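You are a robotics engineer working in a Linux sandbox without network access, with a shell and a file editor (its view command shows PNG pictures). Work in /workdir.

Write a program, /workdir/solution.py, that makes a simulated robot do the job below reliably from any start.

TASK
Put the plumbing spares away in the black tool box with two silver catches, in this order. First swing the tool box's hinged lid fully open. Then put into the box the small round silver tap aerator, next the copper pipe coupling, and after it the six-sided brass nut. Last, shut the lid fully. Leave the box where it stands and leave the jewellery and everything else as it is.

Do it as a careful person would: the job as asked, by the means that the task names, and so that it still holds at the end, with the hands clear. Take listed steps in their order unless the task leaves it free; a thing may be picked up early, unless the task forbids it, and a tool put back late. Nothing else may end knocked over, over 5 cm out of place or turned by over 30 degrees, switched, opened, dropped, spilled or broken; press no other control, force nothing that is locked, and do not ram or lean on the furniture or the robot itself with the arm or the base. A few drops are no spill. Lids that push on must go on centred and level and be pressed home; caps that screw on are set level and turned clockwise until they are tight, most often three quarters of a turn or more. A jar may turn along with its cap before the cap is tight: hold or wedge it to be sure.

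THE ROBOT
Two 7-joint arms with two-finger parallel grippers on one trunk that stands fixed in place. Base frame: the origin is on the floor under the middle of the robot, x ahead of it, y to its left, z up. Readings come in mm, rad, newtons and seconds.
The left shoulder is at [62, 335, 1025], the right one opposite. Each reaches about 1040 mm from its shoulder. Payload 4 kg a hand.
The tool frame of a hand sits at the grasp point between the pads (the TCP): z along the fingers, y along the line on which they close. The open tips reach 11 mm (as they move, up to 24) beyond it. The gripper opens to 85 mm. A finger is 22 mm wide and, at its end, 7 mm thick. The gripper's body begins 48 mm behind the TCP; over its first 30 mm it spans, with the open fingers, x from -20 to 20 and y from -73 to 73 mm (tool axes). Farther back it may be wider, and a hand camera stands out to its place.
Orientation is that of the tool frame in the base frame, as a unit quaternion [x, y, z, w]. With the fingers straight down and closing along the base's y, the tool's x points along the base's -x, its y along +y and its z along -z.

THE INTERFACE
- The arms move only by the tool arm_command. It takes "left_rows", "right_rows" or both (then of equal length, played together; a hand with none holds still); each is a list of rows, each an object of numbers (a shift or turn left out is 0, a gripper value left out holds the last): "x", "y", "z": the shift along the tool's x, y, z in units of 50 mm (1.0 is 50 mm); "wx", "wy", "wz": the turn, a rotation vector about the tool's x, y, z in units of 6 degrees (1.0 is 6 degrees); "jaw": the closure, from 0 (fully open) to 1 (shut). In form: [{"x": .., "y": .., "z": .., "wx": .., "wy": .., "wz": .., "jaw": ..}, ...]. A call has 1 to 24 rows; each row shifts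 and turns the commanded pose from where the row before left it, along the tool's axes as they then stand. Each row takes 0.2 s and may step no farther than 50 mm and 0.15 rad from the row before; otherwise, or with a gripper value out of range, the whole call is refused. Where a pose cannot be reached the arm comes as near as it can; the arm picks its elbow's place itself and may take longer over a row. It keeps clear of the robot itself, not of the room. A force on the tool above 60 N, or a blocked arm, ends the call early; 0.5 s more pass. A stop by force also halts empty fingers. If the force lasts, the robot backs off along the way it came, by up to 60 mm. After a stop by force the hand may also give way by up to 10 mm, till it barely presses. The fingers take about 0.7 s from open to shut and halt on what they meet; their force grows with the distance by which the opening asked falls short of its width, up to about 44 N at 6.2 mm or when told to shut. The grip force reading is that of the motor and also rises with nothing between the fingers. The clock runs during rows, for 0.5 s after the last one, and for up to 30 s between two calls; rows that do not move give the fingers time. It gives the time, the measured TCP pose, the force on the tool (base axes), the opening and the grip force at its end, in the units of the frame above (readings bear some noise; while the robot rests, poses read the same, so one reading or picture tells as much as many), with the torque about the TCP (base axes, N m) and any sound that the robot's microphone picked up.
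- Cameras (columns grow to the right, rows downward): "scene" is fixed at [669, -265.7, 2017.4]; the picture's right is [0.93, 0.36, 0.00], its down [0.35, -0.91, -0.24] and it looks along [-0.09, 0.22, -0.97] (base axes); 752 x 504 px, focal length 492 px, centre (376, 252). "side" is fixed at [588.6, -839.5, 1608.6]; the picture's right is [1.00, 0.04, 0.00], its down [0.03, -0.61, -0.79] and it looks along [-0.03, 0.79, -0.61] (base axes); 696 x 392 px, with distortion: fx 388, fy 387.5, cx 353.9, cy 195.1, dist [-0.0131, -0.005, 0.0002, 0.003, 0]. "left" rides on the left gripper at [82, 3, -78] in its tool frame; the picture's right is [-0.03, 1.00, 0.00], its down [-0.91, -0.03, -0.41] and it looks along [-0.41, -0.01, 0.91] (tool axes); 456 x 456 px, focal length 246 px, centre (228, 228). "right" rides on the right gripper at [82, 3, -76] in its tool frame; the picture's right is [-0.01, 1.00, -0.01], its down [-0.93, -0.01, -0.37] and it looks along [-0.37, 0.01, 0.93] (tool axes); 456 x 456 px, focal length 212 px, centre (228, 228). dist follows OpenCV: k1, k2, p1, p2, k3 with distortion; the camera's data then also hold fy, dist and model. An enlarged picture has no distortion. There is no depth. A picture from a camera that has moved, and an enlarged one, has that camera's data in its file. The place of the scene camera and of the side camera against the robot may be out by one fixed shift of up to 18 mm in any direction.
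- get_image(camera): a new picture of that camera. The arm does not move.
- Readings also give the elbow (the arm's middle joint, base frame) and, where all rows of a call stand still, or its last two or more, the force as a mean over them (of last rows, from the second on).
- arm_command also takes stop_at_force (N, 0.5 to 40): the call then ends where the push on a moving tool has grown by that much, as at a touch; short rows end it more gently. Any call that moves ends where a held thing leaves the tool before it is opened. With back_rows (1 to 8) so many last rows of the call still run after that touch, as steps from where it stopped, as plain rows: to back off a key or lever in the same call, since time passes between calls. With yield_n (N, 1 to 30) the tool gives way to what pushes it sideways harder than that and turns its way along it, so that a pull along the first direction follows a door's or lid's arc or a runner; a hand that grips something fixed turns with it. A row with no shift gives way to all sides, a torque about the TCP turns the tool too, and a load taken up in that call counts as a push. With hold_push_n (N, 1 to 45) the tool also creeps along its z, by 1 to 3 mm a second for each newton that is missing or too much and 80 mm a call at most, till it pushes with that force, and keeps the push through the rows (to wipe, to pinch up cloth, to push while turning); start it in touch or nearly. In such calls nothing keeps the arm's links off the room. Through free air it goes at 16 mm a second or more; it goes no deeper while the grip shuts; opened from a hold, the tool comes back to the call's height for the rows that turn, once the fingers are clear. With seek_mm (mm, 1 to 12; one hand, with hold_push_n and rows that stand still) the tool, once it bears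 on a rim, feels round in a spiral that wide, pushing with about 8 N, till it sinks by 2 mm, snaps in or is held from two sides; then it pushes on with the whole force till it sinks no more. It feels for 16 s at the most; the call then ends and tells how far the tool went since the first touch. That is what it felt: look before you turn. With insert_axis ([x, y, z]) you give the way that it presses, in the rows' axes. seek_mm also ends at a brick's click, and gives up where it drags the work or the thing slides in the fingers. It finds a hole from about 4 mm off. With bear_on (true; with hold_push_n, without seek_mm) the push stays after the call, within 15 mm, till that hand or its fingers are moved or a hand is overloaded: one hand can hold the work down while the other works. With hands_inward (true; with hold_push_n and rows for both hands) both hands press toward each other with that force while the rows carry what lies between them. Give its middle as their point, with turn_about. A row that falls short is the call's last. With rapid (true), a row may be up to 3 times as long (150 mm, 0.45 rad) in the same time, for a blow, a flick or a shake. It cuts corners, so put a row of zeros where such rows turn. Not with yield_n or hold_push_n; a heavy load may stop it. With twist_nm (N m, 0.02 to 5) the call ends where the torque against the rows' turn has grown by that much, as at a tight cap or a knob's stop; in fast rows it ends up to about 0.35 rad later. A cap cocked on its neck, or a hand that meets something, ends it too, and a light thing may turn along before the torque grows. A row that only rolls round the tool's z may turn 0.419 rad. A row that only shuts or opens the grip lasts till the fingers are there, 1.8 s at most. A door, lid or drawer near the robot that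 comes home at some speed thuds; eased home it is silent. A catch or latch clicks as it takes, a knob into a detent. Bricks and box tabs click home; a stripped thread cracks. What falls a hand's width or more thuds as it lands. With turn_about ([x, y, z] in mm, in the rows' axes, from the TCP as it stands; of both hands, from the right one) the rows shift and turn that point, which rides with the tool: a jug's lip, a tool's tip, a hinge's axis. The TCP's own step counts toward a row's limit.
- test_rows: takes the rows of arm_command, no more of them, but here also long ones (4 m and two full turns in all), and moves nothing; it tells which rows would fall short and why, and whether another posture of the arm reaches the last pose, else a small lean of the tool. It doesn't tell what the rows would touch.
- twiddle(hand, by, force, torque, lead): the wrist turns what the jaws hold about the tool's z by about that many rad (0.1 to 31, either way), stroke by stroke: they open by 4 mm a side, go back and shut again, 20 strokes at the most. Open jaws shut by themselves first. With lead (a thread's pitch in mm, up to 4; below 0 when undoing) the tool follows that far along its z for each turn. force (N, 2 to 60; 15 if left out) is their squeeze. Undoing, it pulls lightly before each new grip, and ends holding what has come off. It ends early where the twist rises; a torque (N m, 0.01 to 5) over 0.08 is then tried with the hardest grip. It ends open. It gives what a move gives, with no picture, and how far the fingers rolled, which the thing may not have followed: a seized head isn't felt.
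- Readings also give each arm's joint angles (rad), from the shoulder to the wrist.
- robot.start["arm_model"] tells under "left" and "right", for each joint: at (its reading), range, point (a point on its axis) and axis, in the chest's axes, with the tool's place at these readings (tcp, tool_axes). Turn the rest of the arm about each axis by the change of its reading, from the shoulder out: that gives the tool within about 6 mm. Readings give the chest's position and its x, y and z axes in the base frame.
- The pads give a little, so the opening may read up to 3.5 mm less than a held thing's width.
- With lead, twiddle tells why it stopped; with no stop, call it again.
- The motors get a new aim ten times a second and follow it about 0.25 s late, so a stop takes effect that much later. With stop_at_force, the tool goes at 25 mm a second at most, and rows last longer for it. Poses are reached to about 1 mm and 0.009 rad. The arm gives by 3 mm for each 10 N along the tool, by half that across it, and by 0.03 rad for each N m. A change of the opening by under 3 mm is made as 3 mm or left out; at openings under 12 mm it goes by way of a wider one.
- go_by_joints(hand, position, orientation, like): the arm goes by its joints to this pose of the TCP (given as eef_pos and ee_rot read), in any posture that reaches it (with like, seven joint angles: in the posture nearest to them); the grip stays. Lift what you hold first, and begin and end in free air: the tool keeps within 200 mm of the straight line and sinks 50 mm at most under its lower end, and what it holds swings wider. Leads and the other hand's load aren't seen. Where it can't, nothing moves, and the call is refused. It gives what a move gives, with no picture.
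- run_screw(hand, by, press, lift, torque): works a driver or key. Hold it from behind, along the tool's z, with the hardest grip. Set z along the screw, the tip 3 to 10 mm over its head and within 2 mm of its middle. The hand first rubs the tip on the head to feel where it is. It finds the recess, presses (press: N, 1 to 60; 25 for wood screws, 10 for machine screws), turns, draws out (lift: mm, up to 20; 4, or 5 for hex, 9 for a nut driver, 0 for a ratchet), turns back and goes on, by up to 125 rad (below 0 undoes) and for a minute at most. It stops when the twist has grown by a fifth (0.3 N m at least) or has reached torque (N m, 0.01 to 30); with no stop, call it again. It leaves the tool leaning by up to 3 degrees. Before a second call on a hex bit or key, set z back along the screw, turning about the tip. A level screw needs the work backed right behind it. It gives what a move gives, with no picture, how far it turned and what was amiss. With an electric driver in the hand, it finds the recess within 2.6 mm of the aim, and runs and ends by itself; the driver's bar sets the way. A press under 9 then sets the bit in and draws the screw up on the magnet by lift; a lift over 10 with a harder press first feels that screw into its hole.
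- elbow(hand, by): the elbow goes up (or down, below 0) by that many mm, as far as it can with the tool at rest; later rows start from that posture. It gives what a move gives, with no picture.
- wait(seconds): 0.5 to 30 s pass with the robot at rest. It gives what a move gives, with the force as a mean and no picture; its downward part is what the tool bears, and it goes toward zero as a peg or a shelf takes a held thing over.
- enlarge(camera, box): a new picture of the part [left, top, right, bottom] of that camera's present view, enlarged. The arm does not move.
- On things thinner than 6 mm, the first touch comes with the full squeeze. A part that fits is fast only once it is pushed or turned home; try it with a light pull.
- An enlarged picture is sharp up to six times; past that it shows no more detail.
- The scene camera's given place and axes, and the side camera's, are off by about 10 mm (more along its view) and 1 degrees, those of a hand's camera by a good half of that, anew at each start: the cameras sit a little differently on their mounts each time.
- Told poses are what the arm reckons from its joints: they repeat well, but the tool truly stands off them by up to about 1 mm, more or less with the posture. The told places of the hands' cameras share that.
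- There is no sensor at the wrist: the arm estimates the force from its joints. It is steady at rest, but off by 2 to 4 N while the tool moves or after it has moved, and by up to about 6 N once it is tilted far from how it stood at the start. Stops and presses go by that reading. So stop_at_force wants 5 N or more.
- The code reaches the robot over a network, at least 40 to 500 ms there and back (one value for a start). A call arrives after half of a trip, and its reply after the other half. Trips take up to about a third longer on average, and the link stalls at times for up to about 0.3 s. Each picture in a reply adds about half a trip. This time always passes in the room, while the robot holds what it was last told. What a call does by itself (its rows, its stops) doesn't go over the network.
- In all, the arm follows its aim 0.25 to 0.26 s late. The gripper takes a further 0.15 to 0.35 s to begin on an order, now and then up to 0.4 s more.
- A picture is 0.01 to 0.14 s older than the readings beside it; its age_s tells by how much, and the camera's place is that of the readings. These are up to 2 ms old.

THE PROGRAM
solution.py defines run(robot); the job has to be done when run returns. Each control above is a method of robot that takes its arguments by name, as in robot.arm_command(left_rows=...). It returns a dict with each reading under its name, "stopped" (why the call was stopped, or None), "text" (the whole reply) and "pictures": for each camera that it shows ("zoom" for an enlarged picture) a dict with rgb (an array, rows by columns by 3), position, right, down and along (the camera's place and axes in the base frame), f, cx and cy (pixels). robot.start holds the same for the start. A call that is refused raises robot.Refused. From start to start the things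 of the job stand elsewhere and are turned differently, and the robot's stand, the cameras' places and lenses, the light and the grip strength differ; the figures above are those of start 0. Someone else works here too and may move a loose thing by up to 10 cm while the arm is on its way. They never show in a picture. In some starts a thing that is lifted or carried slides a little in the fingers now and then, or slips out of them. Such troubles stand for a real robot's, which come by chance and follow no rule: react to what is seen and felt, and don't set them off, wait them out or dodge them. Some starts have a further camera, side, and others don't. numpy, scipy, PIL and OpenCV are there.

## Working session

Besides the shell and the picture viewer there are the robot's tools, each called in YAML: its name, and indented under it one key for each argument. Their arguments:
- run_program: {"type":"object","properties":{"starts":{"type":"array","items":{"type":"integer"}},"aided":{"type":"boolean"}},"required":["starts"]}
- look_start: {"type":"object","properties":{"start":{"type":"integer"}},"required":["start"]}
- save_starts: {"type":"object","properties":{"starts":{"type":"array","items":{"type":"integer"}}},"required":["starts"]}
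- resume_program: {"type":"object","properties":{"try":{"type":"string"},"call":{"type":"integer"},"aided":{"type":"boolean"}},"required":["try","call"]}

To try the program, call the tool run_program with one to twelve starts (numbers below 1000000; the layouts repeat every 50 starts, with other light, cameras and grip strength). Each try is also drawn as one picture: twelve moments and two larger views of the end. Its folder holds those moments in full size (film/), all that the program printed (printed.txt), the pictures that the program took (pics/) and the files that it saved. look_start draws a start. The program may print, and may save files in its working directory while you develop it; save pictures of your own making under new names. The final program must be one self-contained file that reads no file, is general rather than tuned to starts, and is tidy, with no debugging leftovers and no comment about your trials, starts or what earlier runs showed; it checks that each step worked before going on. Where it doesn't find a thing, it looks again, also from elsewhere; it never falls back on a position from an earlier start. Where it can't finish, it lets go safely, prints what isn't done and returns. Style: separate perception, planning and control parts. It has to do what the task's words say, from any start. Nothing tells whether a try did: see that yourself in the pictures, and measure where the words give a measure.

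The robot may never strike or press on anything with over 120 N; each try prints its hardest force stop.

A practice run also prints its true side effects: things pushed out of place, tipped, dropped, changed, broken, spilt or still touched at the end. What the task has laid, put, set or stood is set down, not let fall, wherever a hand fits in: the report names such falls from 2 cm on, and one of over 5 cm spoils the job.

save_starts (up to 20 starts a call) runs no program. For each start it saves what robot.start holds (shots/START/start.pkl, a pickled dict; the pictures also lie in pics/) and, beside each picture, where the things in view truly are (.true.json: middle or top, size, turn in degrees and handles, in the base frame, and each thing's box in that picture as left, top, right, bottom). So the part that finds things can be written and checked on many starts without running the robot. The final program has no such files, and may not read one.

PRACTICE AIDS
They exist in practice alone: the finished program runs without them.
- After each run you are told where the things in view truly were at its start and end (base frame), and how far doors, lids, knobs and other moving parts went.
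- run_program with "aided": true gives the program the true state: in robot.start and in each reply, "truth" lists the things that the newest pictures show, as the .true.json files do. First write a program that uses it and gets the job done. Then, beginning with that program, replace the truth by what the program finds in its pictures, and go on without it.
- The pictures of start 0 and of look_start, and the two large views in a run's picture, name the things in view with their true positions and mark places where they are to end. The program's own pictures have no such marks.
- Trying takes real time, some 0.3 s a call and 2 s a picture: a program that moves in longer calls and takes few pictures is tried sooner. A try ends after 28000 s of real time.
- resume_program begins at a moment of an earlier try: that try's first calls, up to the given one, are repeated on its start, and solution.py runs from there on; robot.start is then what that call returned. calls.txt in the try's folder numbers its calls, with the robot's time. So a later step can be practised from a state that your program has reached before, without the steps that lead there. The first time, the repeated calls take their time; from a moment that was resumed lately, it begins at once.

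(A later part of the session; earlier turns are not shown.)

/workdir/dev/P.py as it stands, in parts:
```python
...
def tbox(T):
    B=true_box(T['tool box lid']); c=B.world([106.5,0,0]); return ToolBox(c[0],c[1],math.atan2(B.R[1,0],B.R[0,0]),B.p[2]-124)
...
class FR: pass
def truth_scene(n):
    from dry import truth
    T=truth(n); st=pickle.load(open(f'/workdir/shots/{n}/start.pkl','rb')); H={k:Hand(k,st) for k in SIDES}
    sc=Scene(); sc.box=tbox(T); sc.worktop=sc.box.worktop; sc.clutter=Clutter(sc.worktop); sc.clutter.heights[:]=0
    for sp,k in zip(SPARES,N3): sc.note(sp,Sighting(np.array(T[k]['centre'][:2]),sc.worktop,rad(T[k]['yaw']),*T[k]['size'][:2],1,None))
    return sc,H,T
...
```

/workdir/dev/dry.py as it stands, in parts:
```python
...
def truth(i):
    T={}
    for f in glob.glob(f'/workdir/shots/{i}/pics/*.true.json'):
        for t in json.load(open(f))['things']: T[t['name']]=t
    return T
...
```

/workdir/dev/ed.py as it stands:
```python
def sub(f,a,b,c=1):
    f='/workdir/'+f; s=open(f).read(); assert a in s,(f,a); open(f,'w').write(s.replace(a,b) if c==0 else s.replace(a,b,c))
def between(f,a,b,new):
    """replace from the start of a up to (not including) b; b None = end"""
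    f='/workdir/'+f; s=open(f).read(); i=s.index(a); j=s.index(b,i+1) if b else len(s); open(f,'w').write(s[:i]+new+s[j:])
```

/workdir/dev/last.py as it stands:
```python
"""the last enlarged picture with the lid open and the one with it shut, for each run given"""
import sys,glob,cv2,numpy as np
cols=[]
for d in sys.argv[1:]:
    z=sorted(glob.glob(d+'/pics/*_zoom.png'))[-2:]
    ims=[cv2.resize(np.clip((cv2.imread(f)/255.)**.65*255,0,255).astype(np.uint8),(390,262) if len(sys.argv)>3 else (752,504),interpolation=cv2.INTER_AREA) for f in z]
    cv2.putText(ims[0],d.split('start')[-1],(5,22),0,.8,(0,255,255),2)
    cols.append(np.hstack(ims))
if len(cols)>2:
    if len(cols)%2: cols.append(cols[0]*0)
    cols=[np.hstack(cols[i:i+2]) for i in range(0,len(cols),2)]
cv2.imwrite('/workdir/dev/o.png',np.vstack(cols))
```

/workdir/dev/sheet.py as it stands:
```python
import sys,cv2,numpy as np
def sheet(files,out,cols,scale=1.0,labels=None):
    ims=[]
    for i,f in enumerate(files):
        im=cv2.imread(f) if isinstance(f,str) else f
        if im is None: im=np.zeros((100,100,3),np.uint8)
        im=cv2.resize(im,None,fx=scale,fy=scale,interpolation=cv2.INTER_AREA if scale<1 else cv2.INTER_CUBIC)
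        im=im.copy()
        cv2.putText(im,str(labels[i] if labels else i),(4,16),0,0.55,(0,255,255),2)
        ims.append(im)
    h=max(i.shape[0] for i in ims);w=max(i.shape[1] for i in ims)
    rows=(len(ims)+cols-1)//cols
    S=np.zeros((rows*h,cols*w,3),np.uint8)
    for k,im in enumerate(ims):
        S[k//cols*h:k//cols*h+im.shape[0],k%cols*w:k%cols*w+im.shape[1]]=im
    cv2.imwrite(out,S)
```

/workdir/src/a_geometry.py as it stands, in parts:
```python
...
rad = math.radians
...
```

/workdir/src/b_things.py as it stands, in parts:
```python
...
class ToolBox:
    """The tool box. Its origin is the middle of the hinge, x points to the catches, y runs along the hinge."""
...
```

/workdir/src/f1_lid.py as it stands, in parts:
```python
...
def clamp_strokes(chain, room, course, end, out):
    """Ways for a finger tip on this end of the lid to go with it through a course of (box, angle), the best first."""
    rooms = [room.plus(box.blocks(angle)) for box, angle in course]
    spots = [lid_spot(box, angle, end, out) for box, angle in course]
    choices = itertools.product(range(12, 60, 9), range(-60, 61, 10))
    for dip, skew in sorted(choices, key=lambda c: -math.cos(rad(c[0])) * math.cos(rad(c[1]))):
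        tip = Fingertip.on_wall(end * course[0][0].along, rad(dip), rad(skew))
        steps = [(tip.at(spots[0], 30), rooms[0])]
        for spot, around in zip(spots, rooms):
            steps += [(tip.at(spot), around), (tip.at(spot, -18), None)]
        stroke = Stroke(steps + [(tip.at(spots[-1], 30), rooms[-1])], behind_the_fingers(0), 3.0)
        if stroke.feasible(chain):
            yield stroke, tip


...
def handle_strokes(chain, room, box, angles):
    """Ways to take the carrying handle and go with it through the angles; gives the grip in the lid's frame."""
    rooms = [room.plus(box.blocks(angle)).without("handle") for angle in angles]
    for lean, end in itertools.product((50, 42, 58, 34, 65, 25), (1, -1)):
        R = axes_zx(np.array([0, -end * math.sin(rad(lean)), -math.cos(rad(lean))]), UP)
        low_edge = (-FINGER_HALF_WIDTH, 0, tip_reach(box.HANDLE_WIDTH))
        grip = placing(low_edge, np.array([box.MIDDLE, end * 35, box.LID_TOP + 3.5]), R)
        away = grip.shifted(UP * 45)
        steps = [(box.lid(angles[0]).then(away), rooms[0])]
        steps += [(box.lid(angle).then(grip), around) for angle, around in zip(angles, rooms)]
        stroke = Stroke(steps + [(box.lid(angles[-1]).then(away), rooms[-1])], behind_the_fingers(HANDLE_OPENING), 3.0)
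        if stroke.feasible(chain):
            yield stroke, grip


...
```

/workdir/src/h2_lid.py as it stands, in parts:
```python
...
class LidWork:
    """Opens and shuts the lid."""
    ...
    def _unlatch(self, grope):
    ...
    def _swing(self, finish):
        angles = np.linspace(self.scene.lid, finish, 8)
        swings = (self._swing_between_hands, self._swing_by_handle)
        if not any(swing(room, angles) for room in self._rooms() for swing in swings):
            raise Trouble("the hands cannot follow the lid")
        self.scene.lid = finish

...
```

View /workdir/dev/o.png

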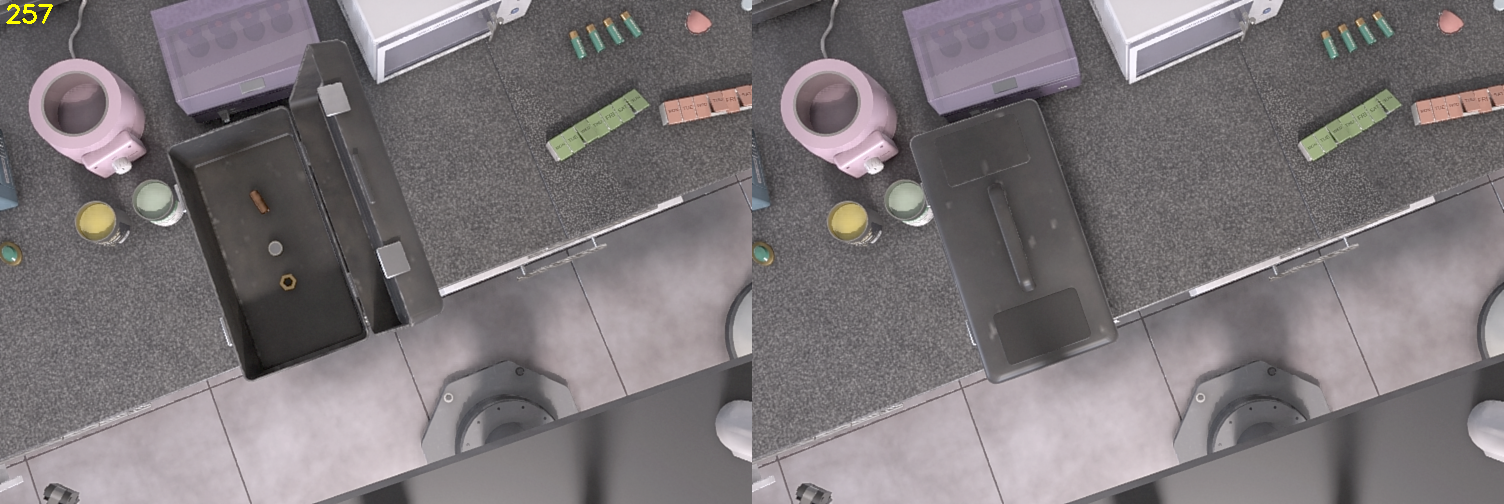

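run_program:
  starts: [30,31,32,33,34,35,36,37,38,39]

```text
start 30: the program ran to its end; ended at 368 s after 157 calls; force stops 0; side effects: none; picture: runs/045_start30/film.png
truly, at the start (base frame, mm): tool box lid middle [661.0, 259.0, 985.0], turned to -0.0 degrees (shut 0.0, open 105.0); scaled tap aerator middle [552.0, -196.0, 829.0], turned 47.0 degrees; copper coupling middle [666.0, -140.0, 828.0], turned -76.0 degrees; brass union nut middle [899.0, -104.0, 825.0], turned -126.0 degrees
truly, at the end (base frame, mm): tool box lid middle [668.0, 259.0, 986.0], turned to -0.0 degrees (shut 0.0, open 105.0); scaled tap aerator middle [669.0, 174.0, 833.0], turned 76.0 degrees; copper coupling middle [669.0, 262.0, 832.0], turned -106.0 degrees; brass union nut middle [720.0, 228.0, 829.0], turned -102.0 degrees
truly, parts that move: tool box lid turns from 0 (shut) to 105 (open) degrees: -0 at the start, -0 to 105 on the way, -0 at the end; weekly pill box Sunday lid turns from 0 (shut) to 110 (open) degrees: 19 at the start, -0 to 19 on the way, 19 at the end; weekly pill box Saturday lid turns from 0 (shut) to 110 (open) degrees: -0 at the start, -0 to -0 on the way, -0 at the end; weekly pill box Friday lid turns from 0 (shut) to 110 (open) degrees: -0 at the start, -0 to -0 on the way, -0 at the end; weekly pill box Thursday lid turns from 0 (shut) to 110 (open) degrees: -0 at the start, -0 to 21.2 on the way, -0 at the end; weekly pill box Wednesday lid turns from 0 (shut) to 110 (open) degrees: -0 at the start, -0 to -0 on the way, -0 at the end; weekly pill box Tuesday lid turns from 0 (shut) to 110 (open) degrees: 14.9 at the start, -0 to 14.9 on the way, 14.9 at the end; weekly pill box Monday lid turns from 0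 (shut) to 110 (open) degrees: 20.1 at the start, 16.7 to 20.1 on the way, 20.1 at the end
The spares are in the tool box and its lid is shut.

start 31: the program ran to its end; ended at 435 s after 149 calls; force stops 0; side effects: none; picture: runs/045_start31/film.png
truly, at the start (base frame, mm): tool box lid middle [623.0, 170.0, 982.0], turned to -0.0 degrees (shut 0.0, open 105.0); scaled tap aerator middle [537.0, -378.0, 825.0], turned 99.0 degrees; copper coupling middle [543.0, -46.0, 824.0], turned 126.0 degrees; brass union nut middle [830.0, -184.0, 821.0], turned -29.0 degrees
truly, at the end (base frame, mm): tool box lid middle [625.0, 170.0, 982.0], turned to -0.0 degrees (shut 0.0, open 105.0); scaled tap aerator middle [564.0, 168.0, 829.0], turned 179.0 degrees; copper coupling middle [652.0, 171.0, 828.0], turned -139.0 degrees
truly, parts that move: tool box lid turns from 0 (shut) to 105 (open) degrees: -0 at the start, -0 to 105 on the way, -0 at the end; weekly pill box Monday lid turns from 0 (shut) to 110 (open) degrees: -0 at the start, -0 to -0 on the way, -0 at the end; weekly pill box Tuesday lid turns from 0 (shut) to 110 (open) degrees: -0 at the start, -0 to -0 on the way, -0 at the end; weekly pill box Friday lid turns from 0 (shut) to 110 (open) degrees: 14.9 at the start, 14.9 to 19.9 on the way, 14.9 at the end; weekly pill box Wednesday lid turns from 0 (shut) to 110 (open) degrees: -0 at the start, -0 to -0 on the way, -0 at the end; weekly pill box Thursday lid turns from 0 (shut) to 110 (open) degrees: 15.8 at the start, 15.8 to 15.8 on the way, 15.8 at the end; weekly pill box Saturday lid turns from 0 (shut) to 110 (open) degrees: -0 at the start, -0 to -0 on the way, -0 at the end; weekly pill box Sunday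 lid turns from 0 (shut) to 110 (open) degrees: -0 at the start, -0 to 18.3 on the way, -0 at the end
The spares are in the tool box and its lid is shut.

start 32: the program ran to its end; ended at 161 s after 56 calls; force stops 0; side effects: none; picture: runs/045_start32/film.png
truly, at the start (base frame, mm): tool box lid middle [687.0, 192.0, 976.0], turned to -0.0 degrees (shut 0.0, open 105.0); scaled tap aerator middle [679.0, -174.0, 819.0], turned 156.0 degrees; copper coupling middle [764.0, -263.0, 819.0], turned -92.0 degrees; brass union nut middle [571.0, -98.0, 816.0], turned -131.0 degrees
truly, at the end (base frame, mm): tool box lid middle [688.0, 193.0, 981.0], turned to 2.4 degrees (shut 0.0, open 105.0); scaled tap aerator middle [679.0, -174.0, 819.0], turned 156.0 degrees; copper coupling middle [764.0, -263.0, 819.0], turned -92.0 degrees; brass union nut middle [571.0, -98.0, 816.0], turned -131.0 degrees
truly, parts that move: tool box lid turns from 0 (shut) to 105 (open) degrees: -0 at the start, -0 to 3.7 on the way, 2.4 at the end; wax warmer dial turns from 0 (shut) to 100 (open) degrees: 0 at the start, 0 to 0 on the way, 0 at the end; ultrasonic cleaner start button slides from 0 (shut) to 2 (open) mm: -0 at the start, -0 to -0 on the way, -0 at the end; weekly pill box Monday lid turns from 0 (shut) to 110 (open) degrees: -0 at the start, -0 to -0 on the way, -0 at the end; weekly pill box Tuesday lid turns from 0 (shut) to 110 (open) degrees: -0 at the start, -0 to -0 on the way, -0 at the end; UV steriliser door turns from 0 (shut) to 105 (open) degrees: 0 at the start, 0 to 0 on the way, 0 at the end; weekly pill box Wednesday lid turns from 0 (shut) to 110 (open) degrees: -0 at the start, -0 to -0 on the way, -0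 at the end; weekly pill box Wednesday lid turns from 0 (shut) to 110 (open) degrees: -0 at the start, -0 to -0 on the way, -0 at the end
Stopped: the hands cannot follow the lid. Not done: open the lid; put the tap aerator into the box; put the copper coupling into the box; put the brass nut into the box; shut the lid.

start 33: the program ran to its end; ended at 481 s after 175 calls; force stops 0; side effects: none; picture: runs/045_start33/film.png
truly, at the start (base frame, mm): tool box lid middle [578.0, 332.0, 976.0], turned to -0.0 degrees (shut 0.0, open 105.0); scaled tap aerator middle [766.0, -214.0, 819.0], turned -7.0 degrees; copper coupling middle [699.0, 23.0, 818.0], turned 163.0 degrees; brass union nut middle [825.0, 26.0, 815.0], turned 60.0 degrees; weekly pill box Tuesday lid middle [675.0, -375.0, 836.0], turned to 15.6 degrees (shut 0.0, open 110.0); weekly pill box Monday lid middle [676.0, -349.0, 831.0], turned to -0.0 degrees (shut 0.0, open 110.0); weekly pill box Wednesday lid middle [671.0, -400.0, 831.0], turned to -0.0 degrees (shut 0.0, open 110.0); weekly pill box Thursday lid middle [669.0, -426.0, 831.0], turned to -0.0 degrees (shut 0.0, open 110.0); weekly pill box Friday lid middle [668.0, -452.0, 838.0], turned to 21.2 degrees (shut 0.0, open 110.0); weekly pill box Saturday lid middle [706.0, -264.0, 837.0], turned to 18.4 degrees (shut 0.0, open 110.0); weekly pill box Friday lid middle [699.0, -239.0, 837.0], turned to 19.3 degrees (shut 0.0, open 110.0); weekly pill box middle [671.0, -427.0, 819.0], turned -95.0 degrees; weekly pill box Sunday lid middle [711.0, -290.0, 831.0], turned to -0.0 degrees (shut 0.0, open 110.0); weekly pill box Saturday lid middle [664.0, -478.0, 831.0], turned to -0.0 degrees (shut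 0.0, open 110.0); weekly pill box Thursday lid middle [692.0, -214.0, 835.0], turned to 13.2 degrees (shut 0.0, open 110.0); weekly pill box Sunday lid middle [663.0, -504.0, 836.0], turned to 15.4 degrees (shut 0.0, open 110.0)
truly, at the end (base frame, mm): tool box lid middle [585.0, 334.0, 976.0], turned to -0.0 degrees (shut 0.0, open 105.0); scaled tap aerator middle [583.0, 365.0, 823.0], turned -159.0 degrees; copper coupling middle [586.0, 275.0, 822.0], turned -100.0 degrees; brass union nut middle [633.0, 395.0, 819.0], turned 52.0 degrees
truly, parts that move: tool box lid turns from 0 (shut) to 105 (open) degrees: -0 at the start, -0 to 105 on the way, -0 at the end; weekly pill box Tuesday lid turns from 0 (shut) to 110 (open) degrees: 15.6 at the start, -0 to 15.6 on the way, 15.6 at the end; weekly pill box Monday lid turns from 0 (shut) to 110 (open) degrees: -0 at the start, -0 to -0 on the way, -0 at the end; weekly pill box Wednesday lid turns from 0 (shut) to 110 (open) degrees: -0 at the start, -0 to -0 on the way, -0 at the end; weekly pill box Thursday lid turns from 0 (shut) to 110 (open) degrees: -0 at the start, -0 to -0 on the way, -0 at the end; weekly pill box Friday lid turns from 0 (shut) to 110 (open) degrees: 21.2 at the start, 21.2 to 21.2 on the way, 21.2 at the end; weekly pill box Saturday lid turns from 0 (shut) to 110 (open) degrees: 18.4 at the start, 18.4 to 18.4 on the way, 18.4 at the end; weekly pill box Friday lid turns from 0 (shut) to 110 (open) degrees: 19.3 at the start, 19.3 to 19.3 on the way, 19.3 at the end
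The spares are in the tool box and its lid is shut.

start 34: the program ran to its end; ended at 366 s after 147 calls; force stops 0; side effects: none; picture: runs/045_start34/film.png
truly, at the start (base frame, mm): tool box lid middle [685.0, 311.0, 982.0], turned to -0.0 degrees (shut 0.0, open 105.0); scaled tap aerator middle [612.0, -262.0, 825.0], turned -111.0 degrees; copper coupling middle [602.0, 20.0, 825.0], turned 124.0 degrees; brass union nut middle [913.0, -12.0, 822.0], turned 78.0 degrees
truly, at the end (base frame, mm): tool box lid middle [688.0, 309.0, 982.0], turned to -0.0 degrees (shut 0.0, open 105.0); scaled tap aerator middle [714.0, 315.0, 829.0], turned -73.0 degrees; copper coupling middle [700.0, 248.0, 829.0], turned 142.0 degrees; brass union nut middle [670.0, 396.0, 826.0], turned 140.0 degrees
truly, parts that move: tool box lid turns from 0 (shut) to 105 (open) degrees: -0 at the start, -0 to 105 on the way, -0 at the end; weekly pill box Friday lid turns from 0 (shut) to 110 (open) degrees: 18.4 at the start, -0 to 18.4 on the way, -0 at the end; weekly pill box Sunday lid turns from 0 (shut) to 110 (open) degrees: -0 at the start, -0 to 18 on the way, 18 at the end; weekly pill box Saturday lid turns from 0 (shut) to 110 (open) degrees: -0 at the start, -0 to 18.8 on the way, 18.8 at the end; weekly pill box Thursday lid turns from 0 (shut) to 110 (open) degrees: -0 at the start, -0 to -0 on the way, -0 at the end; wax warmer dial turns from 0 (shut) to 100 (open) degrees: 0 at the start, 0 to 0 on the way, 0 at the end; heated roller set switch slides from 0 (shut) to 12 (open) mm: -0 at the start, -0 to -0 on the way, -0 at the end; weekly pill box Monday lid turns from 0 (shut) to 110 (open) degrees: -0 at the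 start, -0 to -0 on the way, -0 at the end
The spares are in the tool box and its lid is shut.

start 35: the program ran to its end; ended at 423 s after 165 calls; force stops 0; side effects: none; picture: runs/045_start35/film.png
truly, at the start (base frame, mm): tool box lid middle [672.0, 239.0, 987.0], turned to -0.0 degrees (shut 0.0, open 105.0); scaled tap aerator middle [795.0, -296.0, 830.0], turned 179.0 degrees; copper coupling middle [821.0, -54.0, 829.0], turned 113.0 degrees; brass union nut middle [797.0, 71.0, 826.0], turned 106.0 degrees
truly, at the end (base frame, mm): tool box lid middle [674.0, 243.0, 987.0], turned to -0.0 degrees (shut 0.0, open 105.0); scaled tap aerator middle [655.0, 308.0, 834.0], turned -135.0 degrees; copper coupling middle [672.0, 244.0, 833.0], turned 171.0 degrees; brass union nut middle [737.0, 288.0, 830.0], turned 100.0 degrees
truly, parts that move: tool box lid turns from 0 (shut) to 105 (open) degrees: -0 at the start, -0 to 105 on the way, -0 at the end; wax warmer dial turns from 0 (shut) to 100 (open) degrees: 0 at the start, 0 to 0 on the way, 0 at the end; heated roller set switch slides from 0 (shut) to 12 (open) mm: -0 at the start, -0 to -0 on the way, -0 at the end; weekly pill box Monday lid turns from 0 (shut) to 110 (open) degrees: 13.1 at the start, -0 to 13.1 on the way, -0 at the end; weekly pill box Tuesday lid turns from 0 (shut) to 110 (open) degrees: -0 at the start, -0 to -0 on the way, -0 at the end; weekly pill box Wednesday lid turns from 0 (shut) to 110 (open) degrees: -0 at the start, -0 to -0 on the way, -0 at the end; weekly pill box Thursday lid turns from 0 (shut) to 110 (open) degrees: -0 at the start, -0 to -0 on the way, -0 at the end; UV steriliser door turns from 0 (shut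) to 105 (open) degrees: 0 at the start, 0 to 0 on the way, 0 at the end
The spares are in the tool box and its lid is shut.

start 36: the program ran to its end; ended at 378 s after 149 calls; force stops 0; side effects: none; picture: runs/045_start36/film.png
truly, at the start (base frame, mm): tool box lid middle [647.0, 305.0, 968.0], turned to -0.0 degrees (shut 0.0, open 105.0); scaled tap aerator middle [785.0, -232.0, 811.0], turned -86.0 degrees; copper coupling middle [804.0, 72.0, 811.0], turned -78.0 degrees; brass union nut middle [831.0, -198.0, 808.0], turned 61.0 degrees
truly, at the end (base frame, mm): tool box lid middle [648.0, 301.0, 968.0], turned to -0.0 degrees (shut 0.0, open 105.0); scaled tap aerator middle [636.0, 355.0, 815.0], turned -7.0 degrees; copper coupling middle [578.0, 341.0, 815.0], turned -21.0 degrees; brass union nut middle [655.0, 271.0, 812.0], turned 83.0 degrees
truly, parts that move: tool box lid turns from 0 (shut) to 105 (open) degrees: -0 at the start, -0 to 105 on the way, -0 at the end; weekly pill box Monday lid turns from 0 (shut) to 110 (open) degrees: 21.5 at the start, -0 to 21.5 on the way, -0 at the end; wax warmer dial turns from 0 (shut) to 100 (open) degrees: 0 at the start, 0 to 0 on the way, 0 at the end; heated roller set switch slides from 0 (shut) to 12 (open) mm: -0 at the start, -0 to -0 on the way, -0 at the end; ultrasonic cleaner lid turns from 0 (shut) to 100 (open) degrees: -0 at the start, -0 to -0 on the way, -0 at the end; heated roller set lid turns from 0 (shut) to 100 (open) degrees: -0 at the start, -0 to -0 on the way, -0 at the end; weekly pill box Tuesday lid turns from 0 (shut) to 110 (open) degrees: -0 at the start, -0 to -0 on the way, -0 at the end; UV steriliser door turns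 from 0 (shut) to 105 (open) degrees: 0 at the start, 0 to 0 on the way, 0 at the end
The spares are in the tool box and its lid is shut.

start 37: the program ran to its end; ended at 359 s after 146 calls; force stops 0; side effects: none; picture: runs/045_start37/film.png
truly, at the start (base frame, mm): tool box lid middle [630.0, 185.0, 982.0], turned to -0.0 degrees (shut 0.0, open 105.0); scaled tap aerator middle [574.0, -85.0, 825.0], turned 42.0 degrees; copper coupling middle [610.0, -267.0, 825.0], turned -169.0 degrees; brass union nut middle [607.0, -201.0, 822.0], turned 19.0 degrees
truly, at the end (base frame, mm): tool box lid middle [633.0, 192.0, 982.0], turned to -0.0 degrees (shut 0.0, open 105.0); scaled tap aerator middle [634.0, 194.0, 829.0], turned 20.0 degrees; copper coupling middle [616.0, 107.0, 829.0], turned -141.0 degrees; brass union nut middle [644.0, 251.0, 826.0], turned 120.0 degrees
truly, parts that move: tool box lid turns from 0 (shut) to 105 (open) degrees: -0 at the start, -0 to 105 on the way, -0 at the end; weekly pill box Saturday lid turns from 0 (shut) to 110 (open) degrees: 21.7 at the start, 21.4 to 21.7 on the way, 21.4 at the end; weekly pill box Sunday lid turns from 0 (shut) to 110 (open) degrees: 14.8 at the start, -0 to 14.8 on the way, -0 at the end; weekly pill box Friday lid turns from 0 (shut) to 110 (open) degrees: 12.7 at the start, -0 to 12.7 on the way, -0 at the end; heated roller set switch slides from 0 (shut) to 12 (open) mm: -0 at the start, -0 to -0 on the way, -0 at the end; wax warmer dial turns from 0 (shut) to 100 (open) degrees: 0 at the start, 0 to 0 on the way, 0 at the end; ultrasonic cleaner start button slides from 0 (shut) to 2 (open) mm: -0 at the start, -0 to -0 on the way, -0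 at the end; weekly pill box Monday lid turns from 0 (shut) to 110 (open) degrees: 14.7 at the start, -0 to 14.7 on the way, 14.7 at the end
The spares are in the tool box and its lid is shut.

start 38: the program ran to its end; ended at 359 s after 144 calls; force stops 0; side effects: none; picture: runs/045_start38/film.png
truly, at the start (base frame, mm): tool box lid middle [620.0, -42.0, 976.0], turned to -0.0 degrees (shut 0.0, open 105.0); scaled tap aerator middle [673.0, -284.0, 819.0], turned -157.0 degrees; copper coupling middle [549.0, -212.0, 819.0], turned -8.0 degrees; brass union nut middle [706.0, -380.0, 816.0], turned 159.0 degrees
truly, at the end (base frame, mm): tool box lid middle [625.0, -42.0, 976.0], turned to -0.0 degrees (shut 0.0, open 105.0); scaled tap aerator middle [623.0, -42.0, 823.0], turned -146.0 degrees; copper coupling middle [536.0, -22.0, 823.0], turned 33.0 degrees; brass union nut middle [676.0, -81.0, 820.0], turned -106.0 degrees; weekly pill box Friday lid middle [513.0, -653.0, 838.0], turned to 20.2 degrees (shut 0.0, open 110.0); weekly pill box Thursday lid middle [519.0, -628.0, 837.0], turned to 17.9 degrees (shut 0.0, open 110.0); weekly pill box Saturday lid middle [504.0, -678.0, 831.0], turned to -0.0 degrees (shut 0.0, open 110.0); weekly pill box Sunday lid middle [497.0, -703.0, 831.0], turned to -0.0 degrees (shut 0.0, open 110.0); weekly pill box Wednesday lid middle [526.0, -603.0, 837.0], turned to 15.9 degrees (shut 0.0, open 110.0)
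truly, parts that move: tool box lid turns from 0 (shut) to 105 (open) degrees: -0 at the start, -0 to 105 on the way, -0 at the end; weekly pill box Tuesday lid turns from 0 (shut) to 110 (open) degrees: 17.6 at the start, -0 to 17.6 on the way, -0 at the end; weekly pill box Monday lid turns from 0 (shut) to 110 (open) degrees: 15.5 at the start, -0 to 15.5 on the way, -0 at the end; weekly pill box Wednesday lid turns from 0 (shut) to 110 (open) degrees: 15.9 at the start, 15.9 to 21.5 on the way, 15.9 at the end; weekly pill box Friday lid turns from 0 (shut) to 110 (open) degrees: 20.2 at the start, -0 to 20.2 on the way, 20.2 at the end; weekly pill box Thursday lid turns from 0 (shut) to 110 (open) degrees: 17.9 at the start, -0 to 17.9 on the way, 17.9 at the end; weekly pill box Saturday lid turns from 0 (shut) to 110 (open) degrees: -0 at the start, -0 to -0 on the way, -0 at the end; weekly pill box Sunday lid turns from 0 (shut) to 110 (open) degrees: -0 at the start, -0 to -0 on the way, -0 at the end
The spares are in the tool box and its lid is shut.

start 39: the program ran to its end; ended at 556 s after 182 calls; force stops 0; side effects: none; picture: runs/045_start39/film.png
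truly, at the start (base frame, mm): tool box lid middle [678.0, 12.0, 974.0], turned to -0.0 degrees (shut 0.0, open 105.0); scaled tap aerator middle [524.0, -450.0, 817.0], turned -10.0 degrees; copper coupling middle [540.0, -230.0, 816.0], turned 138.0 degrees; brass union nut middle [594.0, -330.0, 813.0], turned 26.0 degrees
truly, at the end (base frame, mm): tool box lid middle [681.0, 12.0, 974.0], turned to -0.0 degrees (shut 0.0, open 105.0); scaled tap aerator middle [708.0, 14.0, 821.0], turned 43.0 degrees; copper coupling middle [619.0, 12.0, 820.0], turned 48.0 degrees; brass union nut middle [802.0, 16.0, 817.0], turned 51.0 degrees
truly, parts that move: tool box lid turns from 0 (shut) to 105 (open) degrees: -0 at the start, -0 to 105 on the way, -0 at the end; wax warmer dial turns from 0 (shut) to 100 (open) degrees: 0 at the start, 0 to 0 on the way, 0 at the end; ultrasonic cleaner start button slides from 0 (shut) to 2 (open) mm: -0 at the start, -0 to -0 on the way, -0 at the end; weekly pill box Friday lid turns from 0 (shut) to 110 (open) degrees: 18.7 at the start, 18.7 to 18.7 on the way, 18.7 at the end; weekly pill box Wednesday lid turns from 0 (shut) to 110 (open) degrees: -0 at the start, -0 to -0 on the way, -0 at the end; weekly pill box Thursday lid turns from 0 (shut) to 110 (open) degrees: -0 at the start, -0 to -0 on the way, -0 at the end; weekly pill box Tuesday lid turns from 0 (shut) to 110 (open) degrees: -0 at the start, -0 to -0 on the way, -0 at the end; weekly pill box Saturday lid turns from 0 (shut) to 110 (open) degrees: 14.9 at the start, 14.9 to 14.9 on the way, 14.9 at the end
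The spares are in the tool box and its lid is shut.
```

```bash
cd /workdir && cp solution.py solution_v1.py && python3 dev/last.py runs/045_start3{0,1,3,4,5,6,7,8,9}
```

```text
(no output)
```

View /workdir/dev/o.png

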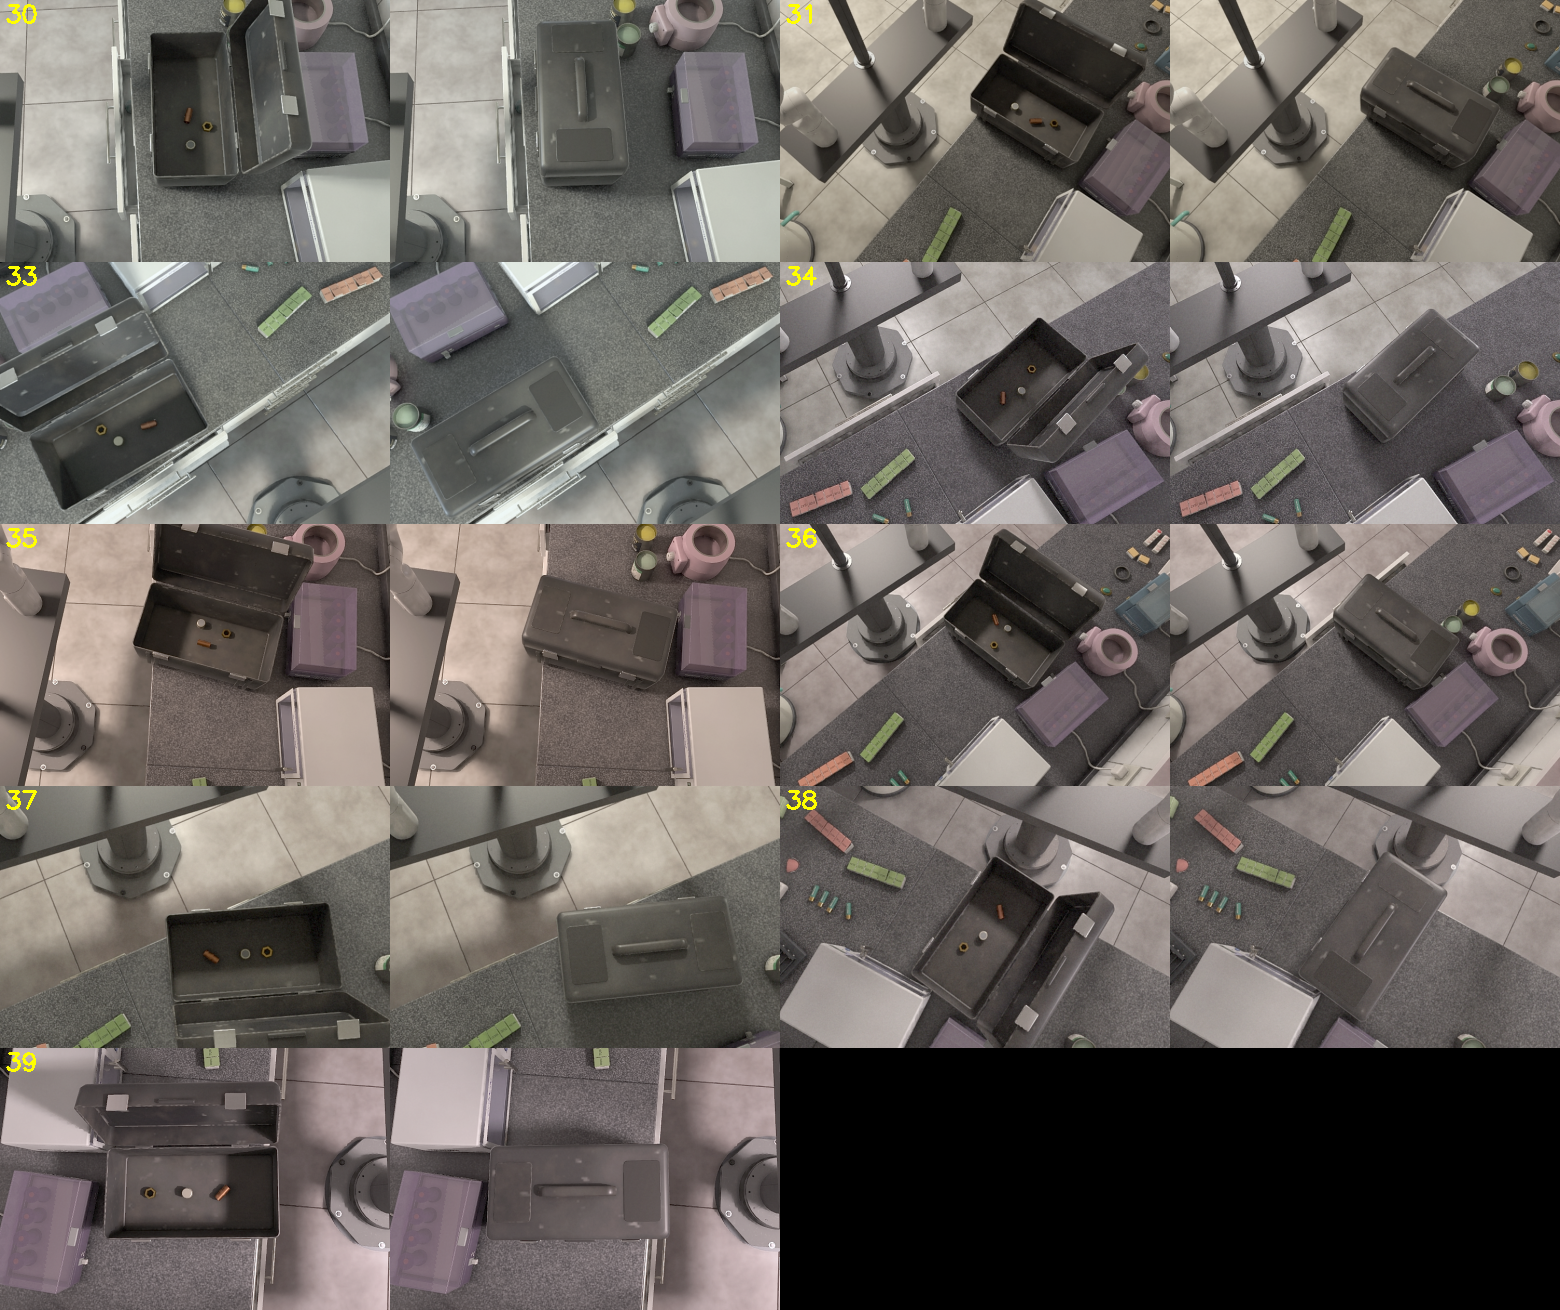

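View /workdir/runs/045_start32/film.png

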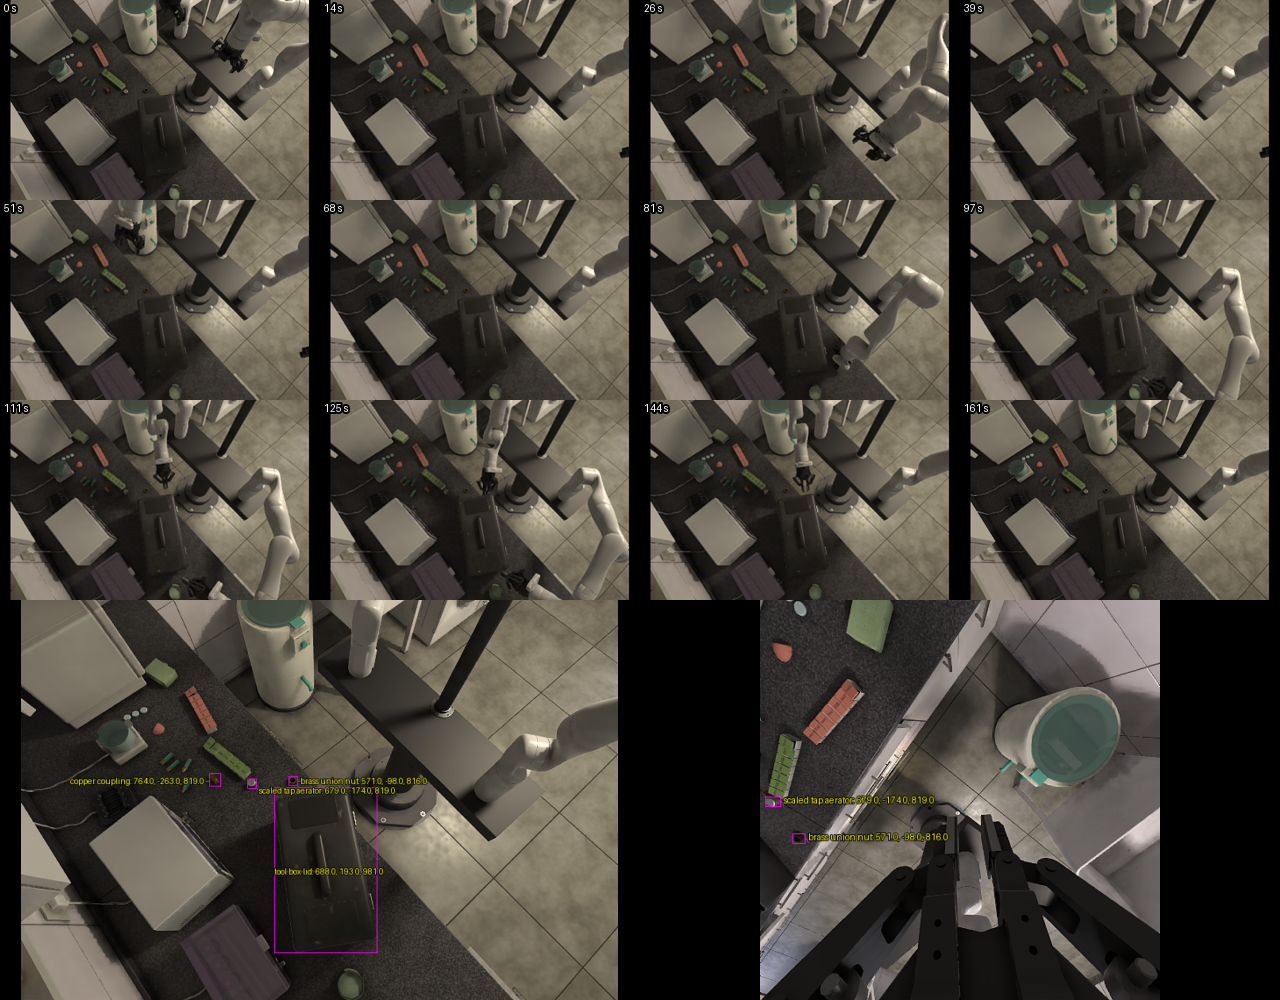

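save_starts:
  starts: [30,31,32,33,34,35,36,37,38,39]

```text
shots/30: start.pkl, pics/000_scene.true.json, pics/000_right.true.json, pics/000_left.true.json, pics/000_side.true.json
shots/31: start.pkl, pics/000_scene.true.json, pics/000_right.true.json, pics/000_left.true.json, pics/000_side.true.json
shots/32: start.pkl, pics/000_scene.true.json, pics/000_right.true.json, pics/000_left.true.json, pics/000_side.true.json
shots/33: start.pkl, pics/000_scene.true.json, pics/000_right.true.json, pics/000_left.true.json, pics/000_side.true.json
shots/34: start.pkl, pics/000_scene.true.json, pics/000_right.true.json, pics/000_left.true.json, pics/000_side.true.json
shots/35: start.pkl, pics/000_scene.true.json, pics/000_right.true.json, pics/000_left.true.json, pics/000_side.true.json
shots/36: start.pkl, pics/000_scene.true.json, pics/000_right.true.json, pics/000_left.true.json, pics/000_side.true.json
shots/37: start.pkl, pics/000_scene.true.json, pics/000_right.true.json, pics/000_left.true.json, pics/000_side.true.json
shots/38: start.pkl, pics/000_scene.true.json, pics/000_right.true.json, pics/000_left.true.json, pics/000_side.true.json
shots/39: start.pkl, pics/000_scene.true.json, pics/000_right.true.json, pics/000_left.true.json, pics/000_side.true.json
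```

```bash
cd /workdir/dev && cat > bx.py <<'E'
from P import *
L=[]
for n in range(40):
    try: sc,H,T=truth_scene(n)
    except Exception as e: 
        from dry import truth
        T=truth(n); sc=FR(); sc.box=tbox(T)
    L.append((round(math.degrees(sc.box.yaw))%360,n,*sc.box.centre.round().astype(int).tolist()))
print(sorted(L))
E
python3 bx.py
```

```text
[(0, 24, 574, 330), (2, 9, 610, 333), (2, 11, 597, 144), (2, 22, 602, 304), (3, 14, 626, 209), (7, 3, 692, 237), (15, 19, 565, 340), (16, 26, 602, 154), (16, 28, 604, 321), (32, 15, 714, 102), (86, 20, 748, 189), (90, 10, 682, 194), (91, 7, 621, 360), (91, 39, 679, 11), (150, 32, 687, 192), (154, 23, 624, 173), (166, 37, 630, 185), (169, 12, 655, 146), (169, 18, 637, 75), (173, 8, 743, 96), (175, 13, 649, 264), (177, 2, 728, 195), (177, 17, 712, 130), (177, 29, 711, 134), (177, 30, 662, 259), (178, 21, 676, 124), (179, 33, 579, 332), (180, 5, 599, 212), (189, 25, 636, 219), (190, 34, 686, 311), (193, 16, 758, 153), (259, 38, 620, -41), (262, 35, 672, 240), (273, 31, 623, 170), (274, 4, 695, 173), (274, 6, 703, 101), (279, 0, 782, 196), (282, 27, 692, 248), (283, 36, 647, 305), (358, 1, 725, -33)]
```

```bash
cd /workdir/dev && cat > cover.py <<'E'
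from P import *
sc,H,T=truth_scene(32); sc.spares={}
class M:
    def rest(s,*a): pass
    def begin(s,h,c): return c[0][1]
class Done(Exception): pass
class RG:
    hands=H
    def set_opening(s,*a): pass
    def move(s,*a,**k): raise Done('h')
    def move_together(s,*a,**k): raise Done('B')
def one(a):
    x,y,yaw=a; sc.box=sc.home=ToolBox(x,y,rad(yaw),sc.worktop); sc.lid=ToolBox.AJAR
    L=LidWork(RG(),M(),None,sc); out=''
    for f in (lambda:L._unlatch(0),lambda:L._swing(ToolBox.OPEN)):
        try: f()
        except Done as e: out+=str(e)
        except Trouble: out+='-'
    return {'B':' ','-':'!'}[out[0]]+out[1]
if __name__=='__main__':
    from multiprocessing import Pool
    cv2.setNumThreads(1)
    XS=(590,650,710,770); YS=(-30,90,210,330)
    print('yaw  ',' | '.join('x=%d   '%x for x in XS))
    with Pool(2) as p:
        for yaw in range(0,360,15):
            r=p.map(one,[(x,y,yaw) for x in XS for y in YS])
            print('%3d  '%yaw,' | '.join(''.join(r[i*4:i*4+4]) for i in range(4)),flush=True)
E
export OMP_NUM_THREADS=1 OPENBLAS_NUM_THREADS=1; time python3 cover.py
```

```text
yaw   x=590    | x=650    | x=710    | x=770   
  0    B B B B |  B B B B |  B B B B | !B B B!B
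 15    B B B B |  B B B B |  B B B B |  B B B!B
 30    B B B B |  B B B B |  B B B B |  h B B -
 45    B B B B |  - B B - | !-!h!h!- | !-!h!h!h
 60    - - h!h |  - h!-!h |  -!h!h!- | !h!h!h!h
 75    h h h h |  h h h h |  h h h!h |  h h h!h
 90    h h - h |  h h h h |  h h h h |  h - h h
105    h - h - |  h h h h |  h h h h |  h h - h
120    h h - h |  h h - h |  h h - - |  h h h -
135    B!B h - |  h h h - |  h h h - |  - - - -
150    B B B h |  B B - - |  - - - - |  - - - -
165    B B B B |  B B B B |  B B B - |  B B - -
180    B B B B |  B B B B |  B B B B |  B B B B
195    B B B B |  B B B B |  B B B B |  B B B -
210    B B B B |  B B B - |  - - - - |  - - - -
225    B B h - |  h h - - |  h - - - |  - - -!-
240    h h h!h |  h h h h |  h h h - |  h h h -
255    h h h - |  h h h h |  h h h h |  h h h h
270    h h h - |  h h h h |  h h h h |  h h h h
285    - h h h |  h h h h |  h h h h |  h h h h
300    h h - h |  h - - h |  h h!h!h | !h!h!h!h
315    B B -!- |  B -!-!- | !-!-!-!h | !-!h!h!h
330    B B B B |  B B B - |  B B h!- |  B h!h!h
345    B B B B |  B B B B |  B B B B |  B B B h
real	2m11.976s
user	3m59.626s
sys	0m0.119s
```

```bash
cd /workdir && rm -rf src_v1 && cp -r src src_v1 && cd dev && cat > e5.py <<'E'
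from ed import *
sub('src/f1_lid.py',"itertools.product(range(12, 60, 9), range(-60, 61, 10))","itertools.product(range(12, 70, 9), range(-80, 81, 10))")
sub('src/f1_lid.py',"for lean, end in itertools.product((50, 42, 58, 34, 65, 25), (1, -1)):","for place, lean, end in itertools.product((35, 0, -35), sorted(range(6, 71, 4), key=lambda a: abs(a - 50)), (1, -1)):")
sub('src/f1_lid.py',"end * 35, box.LID_TOP","end * place, box.LID_TOP")
E
python3 e5.py; export OMP_NUM_THREADS=1 OPENBLAS_NUM_THREADS=1; time python3 cover.py
```

```text
yaw   x=590    | x=650    | x=710    | x=770   
  0    B B B B |  B B B B |  B B B B | !B B B!B
 15    B B B B |  B B B B |  B B B B |  B B B!B
 30    B B B B |  B B B B |  B B B B |  h B B -
 45    B B B B |  h B B h | !h!h!h!h | !h!h!h!h
 60    h h h!h |  h h!h!h |  h!h!h!h | !h!h!h!h
 75    h h h h |  h h h h |  h h h!h |  h h h!h
 90    h h h h |  h h h h |  h h h h |  h h h h
105    h h h h |  h h h h |  h h h h |  h h - h
120    h h - h |  h h h h |  h h h - |  h h h -
135    B!B h - |  h h h - |  h h h - |  - - - -
150    B B B h |  B B - - |  - - - - |  - - - -
165    B B B B |  B B B B |  B B B - |  B B - -
180    B B B B |  B B B B |  B B B B |  B B B B
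195    B B B B |  B B B B |  B B B B |  B B B -
210    B B B B |  B B B - |  - - - - |  - - - -
225    B B h - |  h h - - |  h - - - |  - - -!-
240    h h h!h |  h h h h |  h h h - |  h h h -
255    h h h h |  h h h h |  h h h h |  h h h h
270    h h h h |  h h h h |  h h h h |  h h h h
285    h h h h |  h h h h |  h h h h |  h h h h
300    h h h h |  h h h h |  h h!h!h | !h!h!h!h
315    B B h!h |  B h!h!h | !h!h!h!h | !h!h!h!h
330    B B B B |  B B B h |  B B h!h |  B h!h!h
345    B B B B |  B B B B |  B B B B |  B B B h
real	2m12.575s
user	3m58.727s
sys	0m0.114s
```

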